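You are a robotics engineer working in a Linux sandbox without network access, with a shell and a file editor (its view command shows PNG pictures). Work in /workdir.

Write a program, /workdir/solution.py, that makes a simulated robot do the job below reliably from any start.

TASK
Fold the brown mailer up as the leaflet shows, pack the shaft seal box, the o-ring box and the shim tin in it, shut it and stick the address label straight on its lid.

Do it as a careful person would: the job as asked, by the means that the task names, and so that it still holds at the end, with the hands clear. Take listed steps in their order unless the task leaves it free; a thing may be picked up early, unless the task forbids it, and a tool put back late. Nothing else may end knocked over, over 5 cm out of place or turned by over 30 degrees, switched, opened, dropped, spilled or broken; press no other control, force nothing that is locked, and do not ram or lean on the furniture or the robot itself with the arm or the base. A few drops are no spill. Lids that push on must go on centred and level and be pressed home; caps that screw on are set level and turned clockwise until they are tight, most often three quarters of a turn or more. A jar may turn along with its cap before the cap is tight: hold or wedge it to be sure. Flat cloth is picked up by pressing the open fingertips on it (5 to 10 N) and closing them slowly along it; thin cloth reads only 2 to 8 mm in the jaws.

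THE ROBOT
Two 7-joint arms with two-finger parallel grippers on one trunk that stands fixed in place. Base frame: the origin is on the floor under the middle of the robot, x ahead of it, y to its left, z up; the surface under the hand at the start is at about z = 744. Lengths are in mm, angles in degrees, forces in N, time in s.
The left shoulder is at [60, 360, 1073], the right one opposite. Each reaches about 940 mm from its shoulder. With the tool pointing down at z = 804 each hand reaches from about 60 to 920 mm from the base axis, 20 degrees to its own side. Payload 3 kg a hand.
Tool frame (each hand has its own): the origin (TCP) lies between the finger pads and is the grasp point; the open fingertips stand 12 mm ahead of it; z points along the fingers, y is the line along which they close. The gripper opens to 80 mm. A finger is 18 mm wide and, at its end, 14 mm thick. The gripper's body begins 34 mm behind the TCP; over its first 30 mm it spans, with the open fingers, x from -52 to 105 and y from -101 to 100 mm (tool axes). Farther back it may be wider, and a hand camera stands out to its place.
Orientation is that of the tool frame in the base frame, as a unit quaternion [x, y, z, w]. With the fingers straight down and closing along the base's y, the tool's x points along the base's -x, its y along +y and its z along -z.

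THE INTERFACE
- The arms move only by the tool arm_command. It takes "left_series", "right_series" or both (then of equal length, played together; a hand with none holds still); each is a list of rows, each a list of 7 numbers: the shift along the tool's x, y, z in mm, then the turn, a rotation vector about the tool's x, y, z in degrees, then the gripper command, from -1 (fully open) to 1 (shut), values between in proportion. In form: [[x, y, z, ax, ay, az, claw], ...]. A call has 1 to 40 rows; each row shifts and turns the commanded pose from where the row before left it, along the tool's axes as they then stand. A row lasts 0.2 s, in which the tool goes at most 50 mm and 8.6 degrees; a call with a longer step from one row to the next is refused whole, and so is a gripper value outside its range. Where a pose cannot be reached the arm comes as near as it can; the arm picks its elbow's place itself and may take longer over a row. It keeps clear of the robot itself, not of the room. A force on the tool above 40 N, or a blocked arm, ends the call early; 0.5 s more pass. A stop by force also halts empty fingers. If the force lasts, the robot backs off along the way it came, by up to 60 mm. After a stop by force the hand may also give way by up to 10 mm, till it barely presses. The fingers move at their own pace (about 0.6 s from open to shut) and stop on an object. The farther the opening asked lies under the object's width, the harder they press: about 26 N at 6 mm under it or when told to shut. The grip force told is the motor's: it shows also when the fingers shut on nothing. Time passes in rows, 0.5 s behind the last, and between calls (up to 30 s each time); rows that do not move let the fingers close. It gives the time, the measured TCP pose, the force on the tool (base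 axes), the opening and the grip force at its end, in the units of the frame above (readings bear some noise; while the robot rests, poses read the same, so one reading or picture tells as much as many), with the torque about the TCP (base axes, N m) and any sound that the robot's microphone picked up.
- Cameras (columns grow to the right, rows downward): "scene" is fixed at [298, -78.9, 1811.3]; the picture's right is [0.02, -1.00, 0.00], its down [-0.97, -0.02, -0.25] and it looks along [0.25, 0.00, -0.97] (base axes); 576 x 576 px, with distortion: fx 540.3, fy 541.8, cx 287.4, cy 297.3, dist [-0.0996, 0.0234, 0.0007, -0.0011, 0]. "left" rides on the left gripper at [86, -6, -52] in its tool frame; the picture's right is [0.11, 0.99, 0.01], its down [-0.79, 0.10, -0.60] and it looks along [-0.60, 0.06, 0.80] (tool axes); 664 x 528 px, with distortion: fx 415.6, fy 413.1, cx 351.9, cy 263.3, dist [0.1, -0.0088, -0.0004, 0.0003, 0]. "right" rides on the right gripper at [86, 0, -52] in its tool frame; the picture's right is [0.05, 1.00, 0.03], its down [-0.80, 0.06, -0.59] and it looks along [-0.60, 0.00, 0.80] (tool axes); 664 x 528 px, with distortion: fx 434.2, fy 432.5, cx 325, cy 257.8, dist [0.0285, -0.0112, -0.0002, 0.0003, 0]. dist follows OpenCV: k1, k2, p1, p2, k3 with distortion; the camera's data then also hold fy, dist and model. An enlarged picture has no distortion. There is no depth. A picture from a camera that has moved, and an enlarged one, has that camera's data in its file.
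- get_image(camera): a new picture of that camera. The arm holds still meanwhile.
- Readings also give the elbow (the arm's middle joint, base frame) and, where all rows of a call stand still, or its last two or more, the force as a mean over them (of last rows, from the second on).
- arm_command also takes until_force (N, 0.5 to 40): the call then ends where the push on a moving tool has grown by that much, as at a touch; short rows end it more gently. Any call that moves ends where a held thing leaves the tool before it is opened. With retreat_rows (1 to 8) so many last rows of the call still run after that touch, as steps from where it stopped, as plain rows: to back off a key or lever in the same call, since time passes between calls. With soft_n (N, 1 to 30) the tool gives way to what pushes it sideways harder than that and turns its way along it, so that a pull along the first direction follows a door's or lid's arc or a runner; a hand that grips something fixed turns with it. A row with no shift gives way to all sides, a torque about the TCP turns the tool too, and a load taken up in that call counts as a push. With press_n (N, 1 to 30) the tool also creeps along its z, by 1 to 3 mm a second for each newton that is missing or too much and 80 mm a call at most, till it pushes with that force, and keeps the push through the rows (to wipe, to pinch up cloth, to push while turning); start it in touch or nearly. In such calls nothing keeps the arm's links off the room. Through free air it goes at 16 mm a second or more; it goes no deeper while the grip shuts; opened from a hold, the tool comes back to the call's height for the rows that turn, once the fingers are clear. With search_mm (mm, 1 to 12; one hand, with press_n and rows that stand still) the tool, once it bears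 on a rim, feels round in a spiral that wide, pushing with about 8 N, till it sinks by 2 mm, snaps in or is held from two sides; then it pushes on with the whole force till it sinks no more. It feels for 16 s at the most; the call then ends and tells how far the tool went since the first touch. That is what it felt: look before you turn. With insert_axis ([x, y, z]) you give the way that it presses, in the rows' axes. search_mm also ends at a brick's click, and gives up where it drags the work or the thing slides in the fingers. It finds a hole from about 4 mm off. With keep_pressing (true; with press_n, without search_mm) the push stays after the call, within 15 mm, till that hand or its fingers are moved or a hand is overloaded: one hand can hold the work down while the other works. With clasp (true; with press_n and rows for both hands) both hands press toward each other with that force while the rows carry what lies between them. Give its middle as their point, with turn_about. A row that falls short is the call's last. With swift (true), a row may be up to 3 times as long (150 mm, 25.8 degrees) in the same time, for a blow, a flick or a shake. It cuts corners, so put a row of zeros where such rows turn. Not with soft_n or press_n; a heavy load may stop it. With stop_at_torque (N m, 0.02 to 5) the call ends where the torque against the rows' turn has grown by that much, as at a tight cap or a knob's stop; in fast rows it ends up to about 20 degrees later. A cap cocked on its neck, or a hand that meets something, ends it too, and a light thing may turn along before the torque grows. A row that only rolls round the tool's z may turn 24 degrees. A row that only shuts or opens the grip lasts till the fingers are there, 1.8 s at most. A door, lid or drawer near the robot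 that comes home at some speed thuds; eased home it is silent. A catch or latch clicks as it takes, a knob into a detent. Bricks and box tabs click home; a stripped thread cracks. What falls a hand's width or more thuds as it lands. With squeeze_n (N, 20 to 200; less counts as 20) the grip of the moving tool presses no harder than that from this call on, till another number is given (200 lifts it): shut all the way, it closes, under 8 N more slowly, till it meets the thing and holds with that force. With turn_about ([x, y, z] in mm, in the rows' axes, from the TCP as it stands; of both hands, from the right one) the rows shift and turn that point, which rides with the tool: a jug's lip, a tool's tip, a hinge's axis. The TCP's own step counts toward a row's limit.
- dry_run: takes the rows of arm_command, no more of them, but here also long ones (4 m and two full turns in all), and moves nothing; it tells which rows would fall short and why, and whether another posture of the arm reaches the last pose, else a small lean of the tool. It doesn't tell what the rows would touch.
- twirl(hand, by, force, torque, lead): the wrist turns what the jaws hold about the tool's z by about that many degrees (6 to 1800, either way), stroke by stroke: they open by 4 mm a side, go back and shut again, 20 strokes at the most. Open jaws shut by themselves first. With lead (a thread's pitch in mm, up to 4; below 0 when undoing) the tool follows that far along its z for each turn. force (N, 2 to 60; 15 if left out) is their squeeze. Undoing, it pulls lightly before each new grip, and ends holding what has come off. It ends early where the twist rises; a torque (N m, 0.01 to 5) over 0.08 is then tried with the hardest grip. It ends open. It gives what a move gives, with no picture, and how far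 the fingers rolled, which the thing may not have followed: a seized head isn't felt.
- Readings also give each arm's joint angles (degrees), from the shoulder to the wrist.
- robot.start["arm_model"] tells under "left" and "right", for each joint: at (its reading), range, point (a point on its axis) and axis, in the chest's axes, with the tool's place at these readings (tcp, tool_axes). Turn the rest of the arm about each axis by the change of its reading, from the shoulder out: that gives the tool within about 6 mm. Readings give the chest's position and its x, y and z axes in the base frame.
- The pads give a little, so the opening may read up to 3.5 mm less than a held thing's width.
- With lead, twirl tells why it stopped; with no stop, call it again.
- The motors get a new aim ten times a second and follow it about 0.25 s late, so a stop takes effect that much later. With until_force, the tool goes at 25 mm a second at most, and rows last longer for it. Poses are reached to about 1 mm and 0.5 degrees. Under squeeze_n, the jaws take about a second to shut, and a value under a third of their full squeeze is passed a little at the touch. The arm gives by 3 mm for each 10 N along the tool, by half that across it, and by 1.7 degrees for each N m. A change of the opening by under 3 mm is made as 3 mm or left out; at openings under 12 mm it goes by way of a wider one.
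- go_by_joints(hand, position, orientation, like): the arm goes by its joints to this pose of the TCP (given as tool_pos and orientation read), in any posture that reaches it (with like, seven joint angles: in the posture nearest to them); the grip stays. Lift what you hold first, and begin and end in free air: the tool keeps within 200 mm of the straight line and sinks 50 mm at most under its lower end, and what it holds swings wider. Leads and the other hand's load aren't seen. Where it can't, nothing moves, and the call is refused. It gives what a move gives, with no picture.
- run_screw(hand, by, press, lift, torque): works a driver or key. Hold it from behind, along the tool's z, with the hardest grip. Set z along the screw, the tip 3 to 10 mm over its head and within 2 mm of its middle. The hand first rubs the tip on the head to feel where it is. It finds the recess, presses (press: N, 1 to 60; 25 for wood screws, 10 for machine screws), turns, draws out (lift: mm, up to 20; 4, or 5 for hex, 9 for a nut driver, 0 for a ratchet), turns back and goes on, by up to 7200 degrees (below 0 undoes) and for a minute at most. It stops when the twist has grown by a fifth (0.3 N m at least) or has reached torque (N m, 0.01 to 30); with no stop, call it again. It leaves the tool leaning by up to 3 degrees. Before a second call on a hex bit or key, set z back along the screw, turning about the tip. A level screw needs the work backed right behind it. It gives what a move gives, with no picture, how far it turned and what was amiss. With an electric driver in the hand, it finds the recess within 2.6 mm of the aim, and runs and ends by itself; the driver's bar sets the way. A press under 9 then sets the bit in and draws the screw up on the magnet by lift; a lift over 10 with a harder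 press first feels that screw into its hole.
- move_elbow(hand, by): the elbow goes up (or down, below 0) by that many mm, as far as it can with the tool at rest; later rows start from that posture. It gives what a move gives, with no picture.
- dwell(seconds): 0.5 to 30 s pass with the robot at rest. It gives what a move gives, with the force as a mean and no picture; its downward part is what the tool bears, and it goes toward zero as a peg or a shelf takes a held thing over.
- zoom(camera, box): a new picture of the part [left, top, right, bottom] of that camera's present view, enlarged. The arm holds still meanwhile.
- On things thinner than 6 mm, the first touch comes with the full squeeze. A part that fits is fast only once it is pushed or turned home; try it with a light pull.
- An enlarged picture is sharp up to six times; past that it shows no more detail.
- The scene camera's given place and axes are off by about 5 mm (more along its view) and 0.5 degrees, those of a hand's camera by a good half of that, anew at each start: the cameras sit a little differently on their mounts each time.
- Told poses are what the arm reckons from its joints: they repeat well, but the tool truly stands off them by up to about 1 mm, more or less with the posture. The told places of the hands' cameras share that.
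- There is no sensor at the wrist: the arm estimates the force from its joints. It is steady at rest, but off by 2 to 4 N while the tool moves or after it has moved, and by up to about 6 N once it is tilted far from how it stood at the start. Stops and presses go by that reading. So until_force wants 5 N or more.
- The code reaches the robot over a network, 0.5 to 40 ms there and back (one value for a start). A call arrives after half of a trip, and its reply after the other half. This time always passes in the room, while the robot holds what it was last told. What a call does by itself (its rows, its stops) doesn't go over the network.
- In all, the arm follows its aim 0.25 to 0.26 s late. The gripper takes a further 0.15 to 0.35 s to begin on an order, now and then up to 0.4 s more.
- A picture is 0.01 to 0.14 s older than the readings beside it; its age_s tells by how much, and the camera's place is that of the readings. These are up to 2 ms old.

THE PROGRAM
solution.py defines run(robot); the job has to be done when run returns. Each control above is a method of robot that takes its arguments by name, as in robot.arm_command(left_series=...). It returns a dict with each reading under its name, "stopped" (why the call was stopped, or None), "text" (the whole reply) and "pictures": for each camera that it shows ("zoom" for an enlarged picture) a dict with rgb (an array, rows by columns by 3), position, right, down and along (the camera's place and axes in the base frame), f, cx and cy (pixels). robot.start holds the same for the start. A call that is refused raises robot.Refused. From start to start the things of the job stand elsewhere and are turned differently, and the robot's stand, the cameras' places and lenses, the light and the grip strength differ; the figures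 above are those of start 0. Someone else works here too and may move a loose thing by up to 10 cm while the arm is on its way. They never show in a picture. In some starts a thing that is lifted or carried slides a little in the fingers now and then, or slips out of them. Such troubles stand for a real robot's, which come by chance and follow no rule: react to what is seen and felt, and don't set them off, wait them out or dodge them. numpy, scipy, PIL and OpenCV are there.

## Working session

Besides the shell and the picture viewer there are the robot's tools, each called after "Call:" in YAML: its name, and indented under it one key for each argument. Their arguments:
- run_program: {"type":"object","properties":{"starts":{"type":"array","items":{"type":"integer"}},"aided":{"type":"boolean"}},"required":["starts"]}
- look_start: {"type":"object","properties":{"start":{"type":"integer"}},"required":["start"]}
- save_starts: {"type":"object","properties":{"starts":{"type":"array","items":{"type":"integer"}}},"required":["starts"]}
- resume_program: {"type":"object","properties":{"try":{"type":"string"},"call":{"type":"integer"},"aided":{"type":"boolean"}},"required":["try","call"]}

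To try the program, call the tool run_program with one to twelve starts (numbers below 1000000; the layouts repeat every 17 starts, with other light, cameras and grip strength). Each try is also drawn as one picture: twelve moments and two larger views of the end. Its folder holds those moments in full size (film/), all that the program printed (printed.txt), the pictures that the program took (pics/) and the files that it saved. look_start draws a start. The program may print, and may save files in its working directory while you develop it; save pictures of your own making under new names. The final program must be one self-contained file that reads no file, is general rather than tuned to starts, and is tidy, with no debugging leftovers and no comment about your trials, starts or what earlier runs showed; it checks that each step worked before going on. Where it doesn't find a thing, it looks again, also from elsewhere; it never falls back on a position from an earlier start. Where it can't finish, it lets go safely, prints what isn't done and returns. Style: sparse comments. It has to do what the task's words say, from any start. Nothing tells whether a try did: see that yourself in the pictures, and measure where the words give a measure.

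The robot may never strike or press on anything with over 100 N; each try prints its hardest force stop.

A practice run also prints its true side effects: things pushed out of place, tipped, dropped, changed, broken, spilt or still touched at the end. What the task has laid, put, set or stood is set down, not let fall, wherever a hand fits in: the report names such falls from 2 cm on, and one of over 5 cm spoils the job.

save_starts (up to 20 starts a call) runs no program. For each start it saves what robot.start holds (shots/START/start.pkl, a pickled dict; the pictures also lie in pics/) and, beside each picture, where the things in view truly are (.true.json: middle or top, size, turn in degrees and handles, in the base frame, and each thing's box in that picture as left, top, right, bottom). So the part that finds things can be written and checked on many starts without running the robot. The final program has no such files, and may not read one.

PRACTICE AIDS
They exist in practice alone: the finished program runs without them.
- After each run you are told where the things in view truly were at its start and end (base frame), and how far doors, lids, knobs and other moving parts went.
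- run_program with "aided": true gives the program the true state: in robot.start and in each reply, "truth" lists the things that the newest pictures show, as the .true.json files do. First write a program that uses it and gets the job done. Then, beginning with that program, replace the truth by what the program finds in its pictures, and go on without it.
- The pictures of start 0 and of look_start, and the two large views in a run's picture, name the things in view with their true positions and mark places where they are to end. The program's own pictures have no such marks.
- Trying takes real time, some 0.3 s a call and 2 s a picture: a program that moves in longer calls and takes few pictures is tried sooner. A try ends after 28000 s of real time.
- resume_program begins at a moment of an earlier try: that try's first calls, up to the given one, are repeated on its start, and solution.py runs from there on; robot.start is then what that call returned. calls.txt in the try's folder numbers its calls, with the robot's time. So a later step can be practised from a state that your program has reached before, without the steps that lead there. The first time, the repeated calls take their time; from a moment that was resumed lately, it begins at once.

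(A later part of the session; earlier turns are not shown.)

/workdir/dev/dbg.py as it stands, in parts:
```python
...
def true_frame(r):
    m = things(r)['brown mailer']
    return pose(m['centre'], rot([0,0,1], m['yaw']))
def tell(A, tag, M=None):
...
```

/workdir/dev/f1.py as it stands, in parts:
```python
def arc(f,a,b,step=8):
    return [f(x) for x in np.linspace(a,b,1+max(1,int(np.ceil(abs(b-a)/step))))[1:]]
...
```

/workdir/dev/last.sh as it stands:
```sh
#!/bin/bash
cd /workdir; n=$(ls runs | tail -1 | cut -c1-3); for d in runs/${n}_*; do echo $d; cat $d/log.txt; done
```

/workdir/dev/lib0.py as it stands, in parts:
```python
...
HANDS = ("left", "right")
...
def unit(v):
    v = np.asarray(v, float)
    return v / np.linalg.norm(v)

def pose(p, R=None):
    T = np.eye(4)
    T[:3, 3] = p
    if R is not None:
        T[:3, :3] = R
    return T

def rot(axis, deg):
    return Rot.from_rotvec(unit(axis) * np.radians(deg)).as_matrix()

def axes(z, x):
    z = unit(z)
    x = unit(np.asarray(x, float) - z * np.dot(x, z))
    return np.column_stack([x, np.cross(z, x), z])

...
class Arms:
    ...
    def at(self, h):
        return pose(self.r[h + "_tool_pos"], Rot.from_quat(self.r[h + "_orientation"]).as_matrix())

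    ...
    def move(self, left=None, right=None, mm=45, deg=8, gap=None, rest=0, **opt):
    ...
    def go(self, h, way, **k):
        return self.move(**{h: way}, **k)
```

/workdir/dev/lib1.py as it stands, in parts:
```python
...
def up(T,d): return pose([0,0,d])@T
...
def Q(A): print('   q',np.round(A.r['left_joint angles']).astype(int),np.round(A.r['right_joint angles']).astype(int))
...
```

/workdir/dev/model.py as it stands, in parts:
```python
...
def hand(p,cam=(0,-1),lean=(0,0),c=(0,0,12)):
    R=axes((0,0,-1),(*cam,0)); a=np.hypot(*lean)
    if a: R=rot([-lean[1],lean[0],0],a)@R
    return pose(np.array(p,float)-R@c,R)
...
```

```bash
/workdir/dev/last.sh; tail -1 /workdir/runs/025_start14/calls.txt
```

```text
runs/025_start14
press t13 M[518 -5 746] y-85 t0 | l[13.5 -44.8 4.1] f[-4 -4 18] g80 r[89.3 190.8 30.7] f[-2 0 1] g80 |
in t17 M[518 -5 746] y-85 t0 | l[13.5 -44.8 4.1] f[-4 -4 18] g80 r[87. 185.9 1.4] f[1 7 1] g80 |
top t22 M[518 -5 746] y-85 t0 | l[13.5 -44.9 4.1] f[-4 -4 18] g80 r[86.7 78.2 156.9] f[3 4 6] g80 | B=59 lid=15 wR=4
off t24 M[518 -6 746] y-85 t0 | l[13.5 -44.8 4.1] f[-4 -4 17] g80 r[91.6 175.5 149.8] f[-1 -1 0] g80 | B=20 lid=2 wR=1
   q [ -6  42  39 114 -10  29 -52] [ 63  13 -28 145 -92   8  31]
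above t28 M[518 -5 746] y-85 t0 | l[2.5 44.8 56.3] f[-3 0 1] g80 r[55. -100. 88.8] f[-1 0 0] g80 | B=20 lid=2 wR=1
press t30 M[519 -5 757] y-85 t10 | l[2.8 44.9 10.1] f[-2 -3 9] g80 r[55. -100.3 89.4] f[-2 -1 1] g80 | B=10 lid=2
in t32 M[519 -5 757] y-85 t10 | l[2.8 44.9 10. ] f[-3 -3 9] g80 r[54.7 -80. 28. ] f[-1 -2 0] g80 | B=10 lid=2
   q [ -3  48  35 113 -13  24 -52] [  58   26  -24  134 -113    5   56]
under t33 M[519 -5 757] y-85 t10 | l[2.8 45. 10.1] f[-2 -3 9] g80 r[55. -77.4 38.3] f[-1 -2 0] g80 | B=10 lid=2
flat t35 M[521 -7 746] y-84 t0 | l[3.9 46.4 4.3] f[-3 0 17] g80 r[54.9 -77.3 38.2] f[-1 -2 -3] g80 | F=21 lid=2 Lo=1 Ro=1
a35 t36 M[522 -7 746] y-84 t0 | l[3.5 47.2 4. ] f[-5 1 17] g80 r[55. -68.8 49.3] f[0 -9 -1] g80 | F=35 lid=2
a55 t37 M[523 -7 746] y-84 t0 | l[3.5 47.5 4. ] f[-5 1 17] g80 r[53.9 -51.5 55.6] f[-2 -4 -1] g80 | F=53 lid=2
a80 t39 M[523 -7 746] y-83 t0 | l[3.5 47.5 4. ] f[-4 1 17] g80 r[54. -29.3 56.7] f[-2 -4 1] g80 | F=76 lid=2
back t41 M[523 -7 746] y-83 t0 | l[3.6 47.4 4. ] f[-4 1 17] g80 r[54.7 -70.3 45.7] f[-2 -1 0] g80 | F=36 lid=2
free t42 M[521 -7 752] y-84 t6 | l[3.5 44.1 34. ] f[-1 -1 0] g80 r[54.7 -70.4 45.4] f[-2 -2 0] g80 | F=36 B=6 lid=2
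straddle t44 M[521 -7 752] y-84 t6 | l[-230. 0.2 148.9] f[0 0 1] g80 r[35. -76.5 31.6] f[-2 0 -1] g80 | F=36 B=6
   q [-25   0  42 145   0  35 -66] [  72   30  -38  132 -108   -2   54]
pinch t47 M[519 -8 751] y-84 t5 | l[-230. 0.2 148.8] f[0 -1 1] g80 r[34.6 -76.5 32.1] f[-2 -1 -1] g3 | F=56 B=9
over t51 M[523 -8 751] y-84 t5 | l[-230.1 0.4 148.8] f[-1 -1 0] g80 r[35.2 -38.5 29.5] f[0 -1 1] g3 | F=121 B=10
   q [-25   0  42 145   0  35 -66] [ -3  49  38 101 -13  72 -55]
back t60 M[519 -8 751] y-84 t5 | l[-229.8 0.2 148.8] f[-1 0 -1] g80 r[34.6 -70.1 35.1] f[0 1 1] g3 | F=69 B=10
done t62 M[521 -8 756] y-84 t10 | l[-229.9 0.5 148.6] f[-1 1 -1] g80 r[35.5 -89. 103.9] f[-2 0 1] g40 | F=69
31 62.5 s arm_command
```

```bash
cd /workdir && python3 - <<'EOF'
s=open('dev/f1.py').read()
a=s.index("    a0=20\n")
s=s[:a]+'''    A.go('right',arc(sc,20,78)); tell(A,'a78',M)
    def grip(a, r=48, X=55):
        l=np.interp(a,[70,110],[10,0]); a=np.radians(a); d=np.array([0,-np.cos(a),np.sin(a)])
        return M@pose(np.array([X,-57,0])+r*d, axes(-d,(1,0,0))@rot([0,1,0],-l))
    A.go('right',grip(68)); tell(A,'straddle',M); Q(A)
    A.go('right',grip(68),gap=0,rest=3); tell(A,'pinch',M)
    A.move(left=[up(M@H(0),30),M@hand((-230,40,130),(-1,0))])
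    A.go('right',arc(grip,68,127), rest=2); tell(A,'over',M); Q(A)
    A.r=A.robot.dwell(seconds=6)
    A.go('right',arc(grip,127,74)); tell(A,'back',M)
    A.go('right',grip(74),gap=40,rest=3); A.go('right',grip(74,120)); tell(A,'done',M)
def side(M,s):
    S,Sy=np.diag([s,1,1,1.]),np.diag([1,s,1,1.])
    return (lambda *a,**k: M@S@hand(*a,**k)@Sy), HANDS[s>0], HANDS[s<0]
def flat(A):
    M=true_frame(A.r); M[2,3]=746; return M
def back_wall(A,s=1):
    M=flat(A); at,w,h=side(M,s)
    H=at((-15,-10,1.5))
    n=unit((0.34,0.94,0))
    def back(a,d=None):
        if d is None: d=np.interp(a,[15,60],[-4.5,-13])
        q=np.array([0,59,0])+rot([1,0,0],a)@(np.array([106,221-59,0])+d*n)
        g=np.radians(np.interp(a,[30,70],[20,0]))
        return at(q,(np.cos(g),-np.sin(g)),(np.interp(a,[20,60],[4,15]),np.interp(a,[30,70],[12,0])),(0,-40,12))
    A.move(**{h:up(H,60),w:[at((170,20,190),(1,0)),up(back(3,12),90)]},gap=80); Q(A); tell(A,'above',M)
    A.go(h,up(H,-7),mm=8,rest=1); tell(A,'press',M)
    M=flat(A); at,w,h=side(M,s)
    A.go(w,[back(2,12),back(2)],mm=15); tell(A,'in',M); Q(A)
    a0=2
    for a in (15,30,60,95):
        A.go(w,arc(back,a0,a,5)); tell(A,'a%d'%a,M); a0=a
    A.go(w,arc(back,95,42)+[back(42,15),up(back(42,25),90)]); tell(A,'off',M)
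    H2=at((-190,0,1.5),(-1,0))
    def push(a,r=218):
        return at(np.array([30,59,0])+rot([1,0,0],a)@[0,r,0],(0,-1),(0,np.interp(a,[50,100],[-10,0])),(9,0,12))
    A.go(h,[up(H,60),at((-190,-10,70)),up(H2,30)]); A.go(h,up(H2,-7),mm=8); tell(A,'press2',M); Q(A)
    A.go(w,[push(60,262),push(36,250),push(36)],gap=0); tell(A,'behind',M); Q(A)
    a0=36
    for a in (90,130,140,146,150):
        A.go(w,arc(push,a0,a,6)); tell(A,'a%d'%a,M); a0=a
    A.r=A.robot.dwell(seconds=8); tell(A,'held',M); Q(A)
    A.go(w,arc(push,150,74)+[push(74,265)]); tell(A,'done',M)
    A.go(h,up(H2,90))
EOF
open('dev/f1.py','w').write(s)
EOF
tail -5 dev/f1.py
```

```text
  File "<stdin>", line 3
    s=s[:a]+'''    A.go('right',arc(sc,20,78)); tell(A,'a78',M)
            ^
SyntaxError: unterminated triple-quoted string literal (detected at line 46)
bash: syntax error near unexpected token `'dev/f1.py','w''
bash: `open('dev/f1.py','w').write(s)'
```

```bash
cd /workdir && ls && ls dev runs && cat dev/lib0.py dev/dbg.py dev/lib1.py dev/f1.py dev/e13.py
```

```text
dev
pics
runs
shots
solution.py
start0
tmp
dev:
dbg.py
e1.py
e10.py
e11.py
e12.py
e13.py
e2.py
e3.py
e4.py
e5.py
e6.py
e7.py
e8.py
e9.py
f1.py
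last.sh
lib0.py
lib1.py
model.py
mont.py
rect.py
vis0.py

runs:
002_start0
003_start14
004_start14
005_start14
006_start14
007_start14
008_start14
009_start14
010_start14
011_start14
012_start14
013_start14
014_start14
015_start14
016_start14
017_start14
018_start13
018_start5
018_start8
019_start14
020_start14
021_start14
022_start14
023_start14
024_start14
025_start14
import time
import numpy as np
import cv2
from scipy.spatial.transform import Rotation as Rot

HANDS = ("left", "right")
np.set_printoptions(precision=1, suppress=True, linewidth=200)

def unit(v):
    v = np.asarray(v, float)
    return v / np.linalg.norm(v)

def pose(p, R=None):
    T = np.eye(4)
    T[:3, 3] = p
    if R is not None:
        T[:3, :3] = R
    return T

def rot(axis, deg):
    return Rot.from_rotvec(unit(axis) * np.radians(deg)).as_matrix()

def axes(z, x):
    z = unit(z)
    x = unit(np.asarray(x, float) - z * np.dot(x, z))
    return np.column_stack([x, np.cross(z, x), z])

def inv(T):
    return pose(-T[:3, :3].T @ T[:3, 3], T[:3, :3].T)

def step(A, B):
    D = inv(A) @ B
    return D[:3, 3], np.degrees(Rot.from_matrix(D[:3, :3]).as_rotvec())

def between(A, B, s):
    _, w = step(A, B)
    return pose(A[:3, 3] + s * (B[:3, 3] - A[:3, 3]), A[:3, :3] @ Rot.from_rotvec(np.radians(w) * s).as_matrix())

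class Arms:
    def __init__(self, robot):
        self.robot = robot
        self.r = robot.start
        self.aim = {h: self.at(h) for h in HANDS}
        self.gap = {h: 80.0 if self.r[h + "_grip_width"] > 78 else self.r[h + "_grip_width"] for h in HANDS}
        for h in HANDS:
            if self.r[h + "_gripper_force"] > 5: self.gap[h] = 0

    def at(self, h):
        return pose(self.r[h + "_tool_pos"], Rot.from_quat(self.r[h + "_orientation"]).as_matrix())

    def force(self, h):
        return np.array(self.r[h + "_ft_force"])

    def move(self, left=None, right=None, mm=45, deg=8, gap=None, rest=0, **opt):
        paths = {}
        for h, way in (("left", left), ("right", right)):
            if way is None:
                continue
            if isinstance(way, np.ndarray) and way.ndim == 2:
                way = [way]
            cur, out = self.aim[h], []
            for T in way:
                d, w = step(cur, T)
                n = max(1, int(np.ceil(max(np.linalg.norm(d) / mm, np.linalg.norm(w) / deg))))
                out += [between(cur, T, (i + 1) / n) for i in range(n)]
                cur = T
            paths[h] = out
            if gap is not None:
                self.gap[h] = gap[h] if isinstance(gap, dict) else gap
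        n = max(len(p) for p in paths.values()) + rest
        for p in paths.values():
            p += [p[-1]] * (n - len(p))
        for a in range(0, n, 40):
            series = {}
            for h, p in paths.items():
                rows = []
                for T in p[a:a + 40]:
                    d, w = step(self.aim[h], T)
                    rows.append([float(x) for x in (*d, *w, 1 - self.gap[h] / 40)])
                    self.aim[h] = T
                series[h + "_series"] = rows
            self.r = self.robot.arm_command(**series, **opt)
            if self.r["stopped"] or "press_n" in opt or "soft_n" in opt:
                for h in (HANDS if self.r["stopped"] else paths):
                    self.aim[h] = self.at(h)
            for h in paths:
                if h + " hand out of reach" in self.r["text"]:
                    self.aim[h] = self.at(h); print("SHORT", [l for l in self.r["text"].split("\n") if "out of reach" in l])
            if self.r["stopped"]:
                "as was asked" in self.r["stopped"] or print("STOP", self.r["stopped"])
                return False
        return True

    def go(self, h, way, **k):
        return self.move(**{h: way}, **k)
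import builtins
_log = open('log.txt','w')
def print(*a):
    builtins.print(*a, file=_log, flush=True)
SHORT = {'front wall':'F','back wall':'B','lid':'lid','tuck flap':'tuck','left outer wall':'Lo','left wall top':'Lt','left inner wall':'Li','right outer wall':'Ro','right wall top':'Rt','right inner wall':'Ri','left front ear':'eLF','right front ear':'eRF','left back ear':'eLB','right back ear':'eRB','left lid wing':'wL','right lid wing':'wR'}
def things(r):
    t = r.get('truth')
    if t is None: return {}
    if isinstance(t, dict): t = t['things']
    return {x['name']: x for x in t}
def true_frame(r):
    m = things(r)['brown mailer']
    return pose(m['centre'], rot([0,0,1], m['yaw']))
def tell(A, tag, M=None):
    T = things(A.r)
    s = ' '.join('%s=%.0f' % (v, T['brown mailer '+k]['now']) for k, v in SHORT.items() if 'brown mailer '+k in T and abs(T['brown mailer '+k]['now'])>0.5)
    m = T.get('brown mailer')
    ms = '' if m is None else 'M%s y%.0f t%s' % ([int(x) for x in m['centre']], m['yaw'], m['tilt'])
    Mi = np.eye(4) if M is None else inv(M)
    out = ''
    for h in HANDS:
        tip = (Mi @ A.at(h) @ [0,0,12,1])[:3]
        out += ' %s%s f%s g%.0f' % (h[0], tip, np.round(Mi[:3,:3] @ A.force(h)).astype(int), A.r[h+'_grip_width'])
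    snd = [l for l in A.r['text'].split('\n') if not any(k in l for k in ('time:','_tool_pos','_orientation','_force','force:','_torque','_grip_width','joint angles','_elbow','allow a turn','chest','as was asked','still pressing','stops so far','stopped in','out of reach'))]
    print(' '.join(('%s t%.0f %s |%s | %s %s' % (tag, A.r['time'], ms, out, s, snd or '')).replace(',','').replace('[ ','[').replace('[ ','[').split()))

def hand(p,cam=(0,-1),lean=(0,0),c=(0,0,12)):
    R=axes((0,0,-1),(*cam,0)); a=np.hypot(*lean)
    if a: R=rot([-lean[1],lean[0],0],a)@R
    return pose(np.array(p,float)-R@c,R)
def up(T,d): return pose([0,0,d])@T
def feel(A,h,T,depth=3.5):
    A.go(h,up(T,6),mm=25)
    for k in range(5):
        A.go(h,up(T,-depth-2*k),mm=4,rest=1)
        if A.at(h)[2,3]-A.aim[h][2,3]>1.6: break
    return A.at(h)[2,3]-T[2,3]
def press(A,h,T,d=8):
    dz=feel(A,h,T,d)
    if abs(dz)>1: A.go(h,up(T,dz-d),rest=1)
    return dz
def Q(A): print('   q',np.round(A.r['left_joint angles']).astype(int),np.round(A.r['right_joint angles']).astype(int))
def angle(A,name): return things(A.r)['brown mailer '+name]['now']

def arc(f,a,b,step=8):
    return [f(x) for x in np.linspace(a,b,1+max(1,int(np.ceil(abs(b-a)/step))))[1:]]
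def crease_back(A):
    M=true_frame(A.r)
    H=hand((5,-45,1.5),(-1,0),(-18,0),(9,0,12))
    n=unit((0.34,0.94,0)); dz=0
    def back(a,d,p=3):
        q=np.array([0,59,0])+rot([1,0,0],a)@(np.array([100,223.3-59,0])+d*n)
        return M@hand(q+[0,0,dz-0.8],(n[1],-n[0]),p*n[:2],(0,-40,12))
    A.move(left=up(M@H,20),right=up(back(0,7),30))
    press(A,'left',M@H,7); tell(A,'press',M)
    dz=feel(A,'right',back(0,7))+0.3
    A.go('right',[back(0,7),back(0,-1.5)],mm=2.5); tell(A,'in',M)
    A.go('right',arc(lambda a:back(a,-1.5),0,10,2)+arc(lambda a:back(a,-1.5),10,70,5),rest=3); tell(A,'top',M)
    A.go('right',arc(lambda a:back(a,np.interp(a,[30,60],[3,-1.5])),70,30,5)+[back(30,15),up(back(30,15),60)]); tell(A,'off',M)
    A.go('left',up(M@H,25))
def front_wall(A):
    M=true_frame(A.r)
    H=lambda p:hand((-5,98,1.5),(-1,0),(-18,p),(9,54,12))
    def scoop(y,z,p,X=55):
        return M@hand((X,y,z),(1,0),(0,-p),(0,40,12))
    def sc(a):
        r=np.interp(a,[20,45],[56,49])
        return scoop(-59-r*np.cos(np.radians(a)),r*np.sin(np.radians(a)),np.interp(a,[40,80],[28,10]))
    A.move(left=up(M@H(8),45),right=[M@hand((190,20,150),(1,0)),scoop(-135,70,28)]); Q(A); tell(A,'above',M)
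    A.go('left',up(M@H(8),-4),mm=7,rest=1); tell(A,'press',M)
    A.go('right',[scoop(-135,9,28),scoop(-115,9,28)],mm=15); tell(A,'in',M); Q(A)
    A.go('right',sc(20),mm=5); tell(A,'under',M)
    A.go('left',up(M@H(-0.5),-7),deg=1.5,rest=1); tell(A,'flat',M)
    a0=20
    for a in (35,55,80):
        A.go('right',arc(sc,a0,a),rest=1); tell(A,'a%d'%a,M); a0=a
    A.go('right',arc(sc,80,30)); tell(A,'back',M)
    A.go('left',up(M@H(0),30),mm=8); tell(A,'free',M)
    def grip(a, r=48, X=35):
        a=np.radians(a); d=np.array([0,-np.cos(a),np.sin(a)])
        return M@pose(np.array([X,-59,0])+r*d, axes(-d,(1,0,0)))
    M=true_frame(A.r)
    A.move(left=[up(A.aim['left'],70),M@hand((-230,0,150),(-1,0))],right=grip(62)); tell(A,'straddle',M); Q(A)
    A.go('right',grip(62),gap=0,rest=4); tell(A,'pinch',M)
    A.go('right',arc(grip,62,126), rest=2); tell(A,'over',M); Q(A)
    A.r=A.robot.dwell(seconds=6)
    A.go('right',arc(grip,126,74)); tell(A,'back',M)
    A.go('right',grip(74),gap=40,rest=3); A.go('right',grip(74,120)); tell(A,'done',M)
def run(robot):
    A = Arms(robot)
    crease_back(A); front_wall(A)
```

```bash
cd /workdir && cat dev/model.py && cat dev/last.sh && cat dev/mont.py
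```

```text
import sys, pickle, numpy as np, cv2
sys.path.insert(0,'/workdir/dev')
from lib0 import *
from scipy.spatial import ConvexHull
def sym(half): return half+[(-x,y) for x,y in half[::-1]]
def panels():
    P={'base':(None,None,None,sym([(93,-59),(93,59)])),
       'front':('base',(0,-59),(0,-1),sym([(4,-111.3),(9.5,-116),(11,-121.5),(90,-121.5),(90,-59)])),
       'back':('base',(0,59),(0,1),sym([(90,59),(90,122)])),
       'lid':('back',(0,122),(0,1),sym([(82.3,122),(82.3,236.4)])),
       'tuck':('lid',(0,236.4),(0,1),sym([(77,236.4),(77,271),(75.3,279),(70.6,286.2),(63.4,291),(55,292.6)]))}
    ear=[(89.7,62),(140,62),(143.7,66),(143.7,104),(119,117.5),(89.7,119.5)]
    for s,n in ((1,'R'),(-1,'L')):
        f=lambda pts,t=1:[(s*x,t*y) for x,y in pts]
        P['fear'+n]=('front',(s*89.7,0),(s,0),f(ear,-1)); P['bear'+n]=('back',(s*89.7,0),(s,0),f(ear))
        P['wing'+n]=('lid',(s*82.3,0),(s,0),f([(82.3,124.5),(90,125.6),(100,130),(109,136.5),(118,146),(126,156.5),(135.3,172),(135.3,210.5),(82.3,229.7)]))
        P['outer'+n]=('base',(s*93,0),(s,0),f([(93,-59),(99,-60.3),(156.2,-60.3),(156.2,60.3),(99,60.3),(93,59)]))
        P['top'+n]=('outer'+n,(s*156.2,0),(s,0),f([(156.2,-56.4),(162.8,-56),(162.8,56),(156.2,56.4)]))
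        P['inner'+n]=('top'+n,(s*162.8,0),(s,0),f([(162.8,-56),(222.8,-53),(222.8,53),(162.8,56)]))
    return P
PANELS=panels()
def frames(ang):
    T={}
    for n,(par,p,d,_) in PANELS.items():
        if par is None: T[n]=np.eye(4); continue
        R=rot(np.cross([*d,0],[0,0,1]),ang.get(n,0)); q=np.array([*p,0.])
        T[n]=T[par]@pose(q-R@q,R)
    return T
def samples(poly,e=2.5,g=6):
    poly=np.array(poly,float); out=[]
    for a,b in zip(poly,np.roll(poly,-1,0)):
        n=max(1,int(np.linalg.norm(b-a)/e)); out+=list(a+(b-a)*np.arange(n)[:,None]/n)
    lo,hi=poly.min(0),poly.max(0)
    for x in np.arange(lo[0]+g/2,hi[0],g):
        for y in np.arange(lo[1]+g/2,hi[1],g):
            if cv2.pointPolygonTest(poly.astype(np.float32),(float(x),float(y)),False)>0: out.append((x,y))
    out=np.array(out); return np.c_[out,np.zeros(len(out)),np.ones(len(out))]
SAMP={n:samples(v[3]) for n,v in PANELS.items()}
class Part:
    def __init__(s,pts):
        s.v=np.array(pts,float); h=ConvexHull(s.v); s.eq=np.unique(np.round(h.equations,5),axis=0); s.tri=h.simplices; s.n=h.equations[:,:3]
        dirs=np.array([unit((a,b,c)) for a in (-1,0,1) for b in (-1,0,1) for c in (-1,0,1) if (a,b,c)!=(0,0,0)])
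        s.eq=np.vstack([s.eq,np.c_[dirs,-(s.v@dirs.T).max(0)]]).astype(np.float32)
        E={tuple(sorted((t[i],t[(i+1)%3]))) for t in s.tri for i in range(3)}
        s.pts=np.vstack([np.linspace(s.v[a],s.v[b],2+int(np.linalg.norm(s.v[a]-s.v[b])/10)) for a,b in E]); s.pts=np.c_[s.pts,np.ones(len(s.pts))]
        s.c=s.v.mean(0); s.rad=np.linalg.norm(s.v-s.c,axis=1).max()
    def sdf(s,P): return (P@s.eq.T).max(1)
def box(x,y,z): return [(a,b,c) for a in x for b in y for c in z]
FING=Part(box((-9,9),(0,14),(12,))+box((-10.5,10.5),(0,26),(-30,-36)))
cyl=lambda r,z0,z1,c=(0,0):[(c[0]+r*np.cos(a),c[1]+r*np.sin(a),z) for a in np.arange(10)*np.pi/5 for z in (z0,z1)]
BODY={'body':Part(box((-20,20),(-101,101),(-34,))+box((-27,27),(-103,103),(-75,))+box((-31,31),(-90,90),(-100,))),
      'bbox':Part(box((-52,-28),(-18,18),(-44,-84))),
      'cam':Part([(x,y,z) for x,z in ((74,-58),(104,-40),(92,-85),(120,-66)) for y in (-20,20)]),
      'brk':Part(box((28,),(-5,5),(-92,-104))+box((95,),(-5,5),(-62,-74))),
      'l7':Part(cyl(45,-100,-165))}
def parts(T,gap):
    out={k:(T,p) for k,p in BODY.items()}
    out['f+']=(T@pose([0,gap/2,0]),FING); out['f-']=(T@pose([0,-gap/2,0],rot([0,0,1],180)),FING)
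    return out
def clear(T,gap,ang,lim=15):
    F=frames(ang); out=[]
    for k,(Tp,p) in parts(T,gap).items():
        Ti=inv(Tp)
        for n in PANELS:
            Q=SAMP[n]@(Ti@F[n]).T; d=p.sdf(Q); i=d.argmin()
            if d[i]-1.5<lim: out.append((round(float(d[i]-1.5),1),k,n))
        z=(p.v@Tp[2,:3]+Tp[2,3]).min()+1.5
        if z<lim: out.append((round(float(z),1),k,'table'))
    return sorted(out)
def brief(c,n=5): return ' '.join('%s/%s=%.0f'%(k,p,d) for d,k,p in c[:n])
S14=pickle.load(open('/workdir/shots/14/start.pkl','rb'))
class Chain:
    def __init__(s,h):
        m=S14['arm_model'][h]; s.at=np.array(m['at']); s.lim=np.array(m['range']); s.p=np.array(m['point'])+[0,0,1073.1]; s.a=np.array([unit(a) for a in m['axis']])
        s.T=pose(np.array(m['tcp'])+[0,0,1073.1],np.array(m['tool_axes']).T); s.h=h
    def fk(s,q):
        T=np.eye(4); P=[];A=[]
        Rs=Rot.from_rotvec(s.a*np.radians(q-s.at)[:,None]).as_matrix()
        for i in range(7):
            P.append(T[:3,:3]@s.p[i]+T[:3,3]); A.append(T[:3,:3]@s.a[i]); T=T@pose(s.p[i]-Rs[i]@s.p[i],Rs[i])
        return T@s.T,np.array(P),np.array(A)
    def ik(s,G,q0=None,pull=0.1,n=80):
        nom=np.array([25,10,10,120,0,60,0.]); q=nom.copy() if q0 is None else np.array(q0,float)
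        w=np.array([.3,.3,1,.3,.5,.3,.1])
        for it in range(n):
            T,P,A=s.fk(q); e=np.r_[(G[:3,3]-T[:3,3])/300,Rot.from_matrix(G[:3,:3]@T[:3,:3].T).as_rotvec()]
            J=np.vstack([np.cross(A,T[:3,3]-P).T/300,A.T]); Ji=J.T@np.linalg.inv(J@J.T+1e-3*np.eye(6))
            g=np.radians(w*(nom-q)+4*(np.maximum(0,s.lim[:,0]+25-q)-np.maximum(0,q-s.lim[:,1]+25)))
            dq=np.degrees(Ji@e+(np.eye(7)-Ji@J)@g*(pull if it<n-8 else 0)); q=np.clip(q+dq*min(1,20/np.abs(dq).max()),s.lim[:,0],s.lim[:,1])
        return q,np.linalg.norm(e)*300
    def balls(s,q):
        T,P,A=s.fk(q); z=T[:3,2]; j7=T[:3,3]-207*z; fa=unit(np.sign(A[4]@(P[4]-P[3]))*A[4])
        segs=[(P[1],P[2],68),(P[2],P[3],68),(P[3],P[4]-384*fa,68),(P[4]-384*fa,P[4],62),(P[4]-30*A[5],P[4]+30*A[5],62),(j7-35*z,j7+45*z,50)]
        return np.vstack([np.c_[np.linspace(a,b,6),np.full(6,r)] for a,b,r in segs])
CH={h:Chain(h) for h in HANDS}
def pair(TL,gL,TR,gR,M=None):
    a,b=parts(TL,gL),parts(TR,gR); best=(1e9,)
    for k,(Ta,pa) in a.items():
        for n,(Tb,pb) in b.items():
            D=inv(Tb)@Ta; d=min(pb.sdf(pa.pts@D.T).min(),pa.sdf(pb.pts@inv(D).T).min())
            best=min(best,(float(d),k,n))
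    s='hands %s/%s=%.0f'%(best[1],best[2],best[0])
    if M is not None:
        (ql,el),(qr,er)=CH['left'].ik(M@TL),CH['right'].ik(M@TR)
        A,B=CH['left'].balls(ql),CH['right'].balls(qr)
        d=(np.linalg.norm(A[:,None,:3]-B[None,:,:3],axis=2)-A[:,None,3]-B[None,:,3]).min()
        for balls,ps in ((A,b),(B,a)):
            for Tp,p in ps.values(): d=min(d,(p.sdf(np.c_[balls[:,:3],np.ones(len(balls))]@inv(M@Tp).T)-balls[:,3]).min())
        s+=' arms=%.0f qL%s%s qR%s%s'%(d,ql.round().astype(int),'!%.0f'%el if el>1 else '',qr.round().astype(int),'!%.0f'%er if er>1 else '')
    return s
def draw(ang,hands,views=((0,-90),(0,-10),(-80,-15)),size=380,span=560,c=(30,20,70)):
    F=frames(ang); tris=[]
    for T,g in hands:
        for k,(Tp,p) in parts(T,g).items():
            V=p.v@Tp[:3,:3].T+Tp[:3,3]; tris+=[(V[t],(90,90,90) if k in('cam','bbox','brk') else (235,235,235)) for t in p.tri]
    for n,v in PANELS.items():
        V=np.array(v[3]); tris.append(((np.c_[V,0*V[:,0],1+0*V[:,0]]@F[n].T)[:,:3],(80,160,210)))
    ims=[]; U,W=np.meshgrid(np.arange(size),np.arange(size))
    for az,el in views:
        R=rot([0,0,1],-az)@rot([1,0,0],el); r,f,u=R.T; im=np.full((size,size,3),150,np.uint8); zb=np.full((size,size),1e9); k=size/span
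        for V,col in tris:
            Q=np.c_[(V-c)@r*k+size/2,-(V-c)@u*k+size/2,(V-c)@f*k]; n=np.cross(Q,np.roll(Q,-1,0)).sum(0)
            if abs(n[2])<1e-3*np.linalg.norm(n)+1e-9: continue
            m=np.zeros((size,size),np.uint8); cv2.fillPoly(m,[np.round(Q[:,:2]).astype(np.int32)],1)
            if len(V)>3: cv2.polylines(m,[np.round(Q[:,:2]).astype(np.int32)],True,2)
            z=np.clip((n@Q[0]-n[0]*U-n[1]*W)/n[2],Q[:,2].min(),Q[:,2].max()); ok=(m>0)&(z<zb); zb[ok]=z[ok]
            im[ok]=np.array(col)*(0.55+0.45*abs(unit(n)@unit([.3,.5,1]))); im[ok&(m==2)]=0
        ims.append(im)
    return np.hstack(ims)
def hand(p,cam=(0,-1),lean=(0,0),c=(0,0,12)):
    R=axes((0,0,-1),(*cam,0)); a=np.hypot(*lean)
    if a: R=rot([-lean[1],lean[0],0],a)@R
    return pose(np.array(p,float)-R@c,R)
M0=pose([480,0,745],rot([0,0,1],-90))
def armgap(ql,qr):
    ql,qr=np.array(ql,float),np.array(qr,float)
    A,B=CH['left'].balls(ql),CH['right'].balls(qr); a,b=parts(CH['left'].fk(ql)[0],80),parts(CH['right'].fk(qr)[0],80)
    D=(np.linalg.norm(A[:,None,:3]-B[None,:,:3],axis=2)-A[:,None,3]-B[None,:,3]); i,j=np.unravel_index(D.argmin(),D.shape); out=[(round(D.min()),i//6,j//6)]
    for balls,ps in ((A,b),(B,a)):
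        for k,(Tp,p) in ps.items():
            d=(p.sdf(np.c_[balls[:,:3],np.ones(len(balls))]@inv(Tp).T)-balls[:,3]); out.append((round(d.min()),k,d.argmin()//6))
    return sorted(out,key=lambda x:x[0])[:2]
#!/bin/bash
cd /workdir; n=$(ls runs | tail -1 | cut -c1-3); for d in runs/${n}_*; do echo $d; cat $d/log.txt; done
import cv2, numpy as np, glob, sys
# usage: mont.py out cols width pattern...
out, cols, w = sys.argv[1], int(sys.argv[2]), int(sys.argv[3])
fs=[]
for p in sys.argv[4:]: fs+=sorted(glob.glob(p))
ims=[]
for f in fs:
    im=cv2.imread(f); s=w/im.shape[1]
    im=cv2.resize(im,(w,int(im.shape[0]*s)),interpolation=cv2.INTER_AREA if s<1 else cv2.INTER_CUBIC)
    cv2.putText(im,f.split('/')[-1][:-4],(4,16),0,0.55,(0,0,255),2)
    ims.append(im)
h=max(i.shape[0] for i in ims)
ims=[np.vstack([i,np.zeros((h-i.shape[0],w,3),np.uint8)]) for i in ims]
while len(ims)%cols: ims.append(np.zeros_like(ims[0]))
cv2.imwrite(out,np.vstack([np.hstack(ims[r:r+cols]) for r in range(0,len(ims),cols)]))
print(len(fs))
```

```bash
cd /workdir && ls tmp pics start0/pics && cat dev/vis0.py dev/rect.py && cat shots/14/pics/000_scene.true.json | head -c 5000
```

```text
pics:

start0/pics:
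000_left.json
000_left.png
000_right.json
000_right.png
000_scene.json
000_scene.png

tmp:
a.png
b.png
t1.py
import numpy as np, cv2, pickle, json
def project(p, P):
    D = np.asarray(P,float) - p['position']
    z = D @ p['along']; x = D @ p['right']/z; y = D @ p['down']/z
    if p.get('dist') is not None:
        k1,k2,p1,p2,k3 = p['dist']; r2=x*x+y*y; k=1+r2*(k1+r2*(k2+r2*k3))
        x,y = x*k+2*p1*x*y+p2*(r2+2*x*x), y*k+p1*(r2+2*y*y)+2*p2*x*y
    return np.stack([p['f']*x+p['cx'], p.get('fy',p['f'])*y+p['cy']],-1)
def load(f):
    p=json.load(open(f[:-4]+'.json')); p={k:(np.array(v) if isinstance(v,list) else v) for k,v in p.items()}
    p['rgb']=cv2.imread(f)[:,:,::-1].copy(); return p
def truth(i):
    return {t['name']:t for t in json.load(open(f'shots/{i}/pics/000_scene.true.json'))['things']}
import sys,pickle,numpy as np,cv2
sys.path.insert(0,'dev')
from vis0 import project
from lib0 import *
o=pickle.load(open('runs/018_start5/out.pkl','rb'))
M=pose([452,-5,744],rot([0,0,1],-112.2))
s=3.6
xs=np.arange(-240,240,1/s); ys=np.arange(310,-140,-1/s)
X,Y=np.meshgrid(xs,ys)
def rect(M):
    P=np.stack([X,Y,0*X+1.5,0*X+1],-1)@M.T
    out=np.zeros(X.shape+(3,),np.uint8)
    for k in ('zoom','z0','z1','z2','z3'):
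        p=o[k]['pictures']['zoom']; p={a:(np.array(b) if isinstance(b,list) else b) for a,b in p.items()}
        uv=project(p,P[...,:3]).astype(np.float32)
        im=cv2.remap(p['rgb'],uv[...,0],uv[...,1],cv2.INTER_CUBIC)
        ok=(uv[...,0]>2)&(uv[...,1]>2)&(uv[...,0]<p['rgb'].shape[1]-3)&(uv[...,1]<p['rgb'].shape[0]-3)
        out[ok]=im[ok]
    return out
# centre by symmetry
for it in range(2):
    out=rect(M); f=out.astype(float); m=((f[...,0]-f[...,2])/(f.sum(-1)+1)>0.16).astype(np.uint8)
    m=cv2.morphologyEx(m,cv2.MORPH_CLOSE,np.ones((15,15))); n,l,st,c=cv2.connectedComponentsWithStats(m); m=l==1+np.argmax(st[1:,4])
    rows=[(ys[i],xs[m[i]].mean()) for i in range(len(ys)) if m[i].sum()>100 and (abs(ys[i])<45 or 245<ys[i]<265 or -100<ys[i]<-70)]
    a,b=np.polyfit(*np.array(rows).T,1); yc=np.mean([Y[m&(abs(X-k*125)<20)&(abs(Y)<70)&(abs(X)>147)].mean() if 0 else Y[m&(abs(X-k*185)<20)].mean() for k in (-1,1)])
    print(a,b,yc); M=M@pose([b,yc,0],rot([0,0,1],-np.degrees(a)))
out=rect(M)[...,::-1].copy()
for v in range(-240,311,10):
    for w in range(-240,311,10):
        cv2.circle(out,(int((v+240)*s),int((310-w)*s)),2 if v%50==0 and w%50==0 else 0,(0,0,255),-1 if v%50==0 and w%50==0 else 2)
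for v in range(-200,301,50):
    cv2.putText(out,str(v),(int((v+240)*s)-12,14),0,0.5,(255,0,0),1); cv2.putText(out,str(v),(0,int((310-v)*s)+4),0,0.5,(255,0,0),1)
cv2.imwrite('tmp/b.png',out); print(o['zoom']['pictures']['zoom']['rgb'].shape)
cs,_=cv2.findContours(m.astype(np.uint8),cv2.RETR_EXTERNAL,cv2.CHAIN_APPROX_NONE)
c=cv2.approxPolyDP(max(cs,key=len),2.5,True)[:,0]
print([(round(xs[a],1),round(ys[b],1)) for a,b in c.tolist()].__repr__().replace('np.float64',''))
{"time_s": 0.0, "things": [{"name": "brown mailer", "centre": [509.0, -57.0, 746.0], "size": [186.0, 118.0, 3.0], "yaw": -81.0, "tilt": 0, "foot_top_z": [744.0, 747.0], "box": [290, 261, 365, 362]}, {"name": "shaft seal box", "centre": [648.0, 323.0, 754.0], "size": [49.0, 49.0, 19.0], "yaw": 12.0, "tilt": 0, "foot_top_z": [744.0, 764.0], "box": [171, 466, 196, 495]}, {"name": "brown mailer inside", "top": [512.0, -56.0, 747.0], "size": [142.0, 91.0], "yaw": -81.0}, {"name": "o-ring box", "centre": [796.0, 110.0, 752.0], "size": [65.0, 42.0, 16.0], "yaw": 170.0, "tilt": 0, "foot_top_z": [744.0, 761.0], "box": [137, 325, 179, 362]}, {"name": "shim tin", "centre": [636.0, 228.0, 753.0], "size": [45.0, 45.0, 17.0], "yaw": 161.0, "tilt": 0, "foot_top_z": [744.0, 761.0], "box": [201, 418, 227, 443]}, {"name": "address label", "centre": [618.0, -300.0, 819.0], "size": [60.0, 85.0, 0.0], "yaw": -106.0, "tilt": 0, "foot_top_z": [819.0, 820.0], "box": [287, 149, 332, 192]}, {"name": "label feeder", "centre": [656.0, -311.0, 782.0], "size": [120.0, 118.0, 75.0], "yaw": -106.0, "tilt": 0, "foot_top_z": [744.0, 819.0], "box": [256, 127, 330, 211]}, {"name": "brown mailer right inner wall", "centre": [539.0, -249.0, 746.0], "handles": [[542.0, -272.0, 746.0]], "moves": "turns", "axis": [-0.99, -0.16, 0.0], "pivot": [534.0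, -218.0, 746.0], "now": 0.0, "shut_open": [90.0, 0.0], "box": [312, 203, 369, 238]}, {"name": "brown mailer right wall top", "centre": [533.0, -215.0, 746.0], "moves": "turns", "axis": [-0.99, -0.16, 0.0], "pivot": [533.0, -211.0, 746.0], "now": 0.0, "shut_open": [90.0, 0.0], "box": [312, 229, 367, 240]}, {"name": "brown mailer right outer wall", "centre": [528.0, -180.0, 746.0], "moves": "turns", "axis": [-0.99, -0.16, 0.0], "pivot": [523.0, -149.0, 746.0], "now": -0.0, "shut_open": [90.0, 0.0], "box": [305, 232, 369, 269]}, {"name": "brown mailer right back ear", "centre": [615.0, -158.0, 746.0], "handles": [[614.0, -179.0, 746.0]], "moves": "turns", "axis": [-0.99, -0.16, 0.0], "pivot": [613.0, -131.0, 746.0], "now": 0.0, "shut_open": [90.0, 0.0], "box": [275, 234, 308, 262]}, {"name": "brown mailer right front ear", "centre": [439.0, -186.0, 746.0], "handles": [[446.0, -205.0, 746.0]], "moves": "turns", "axis": [-0.99, -0.16, 0.0], "pivot": [432.0, -160.0, 746.0], "now": -0.0, "shut_open": [90.0, 0.0], "box": [366, 246, 395, 276]}, {"name": "brown mailer right lid wing", "centre": [703.0, -133.0, 746.0], "handles": [[718.0, -153.0, 746.0]], "moves": "turns", "axis": [-0.99, -0.16, 0.0], "pivot": [697.0, -110.0, 746.0], "now": 0.0, "shut_open": [90.0, 0.0], "box": [221, 230, 272, 261]}, {"name": "brown mailer back wall", "centre": [598.0, -43.0, 746.0], "moves": "turns", "axis": [0.16, -0.99, 0.0], "pivot": [567.0, -48.0, 746.0], "now": -0.0, "shut_open": [90.0, 0.0], "box": [258, 257, 305, 350]}, {"name": "brown mailer left inner wall", "centre": [478.0, 135.0, 746.0], "handles": [[475.0, 158.0, 746.0]], "moves": "turns", "axis": [0.99, 0.16, 0.0], "pivot": [483.0, 104.0, 746.0], "now": 0.0, "shut_open": [90.0, 0.0], "box": [281, 388, 346, 433]}, {"name": "brown mailer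 front wall", "centre": [419.0, -71.0, 746.0], "moves": "turns", "axis": [-0.16, 0.99, 0.0], "pivot": [450.0, -66.0, 746.0], "now": 0.0, "shut_open": [90.0, 0.0], "box": [352, 271, 395, 366]}]}
```

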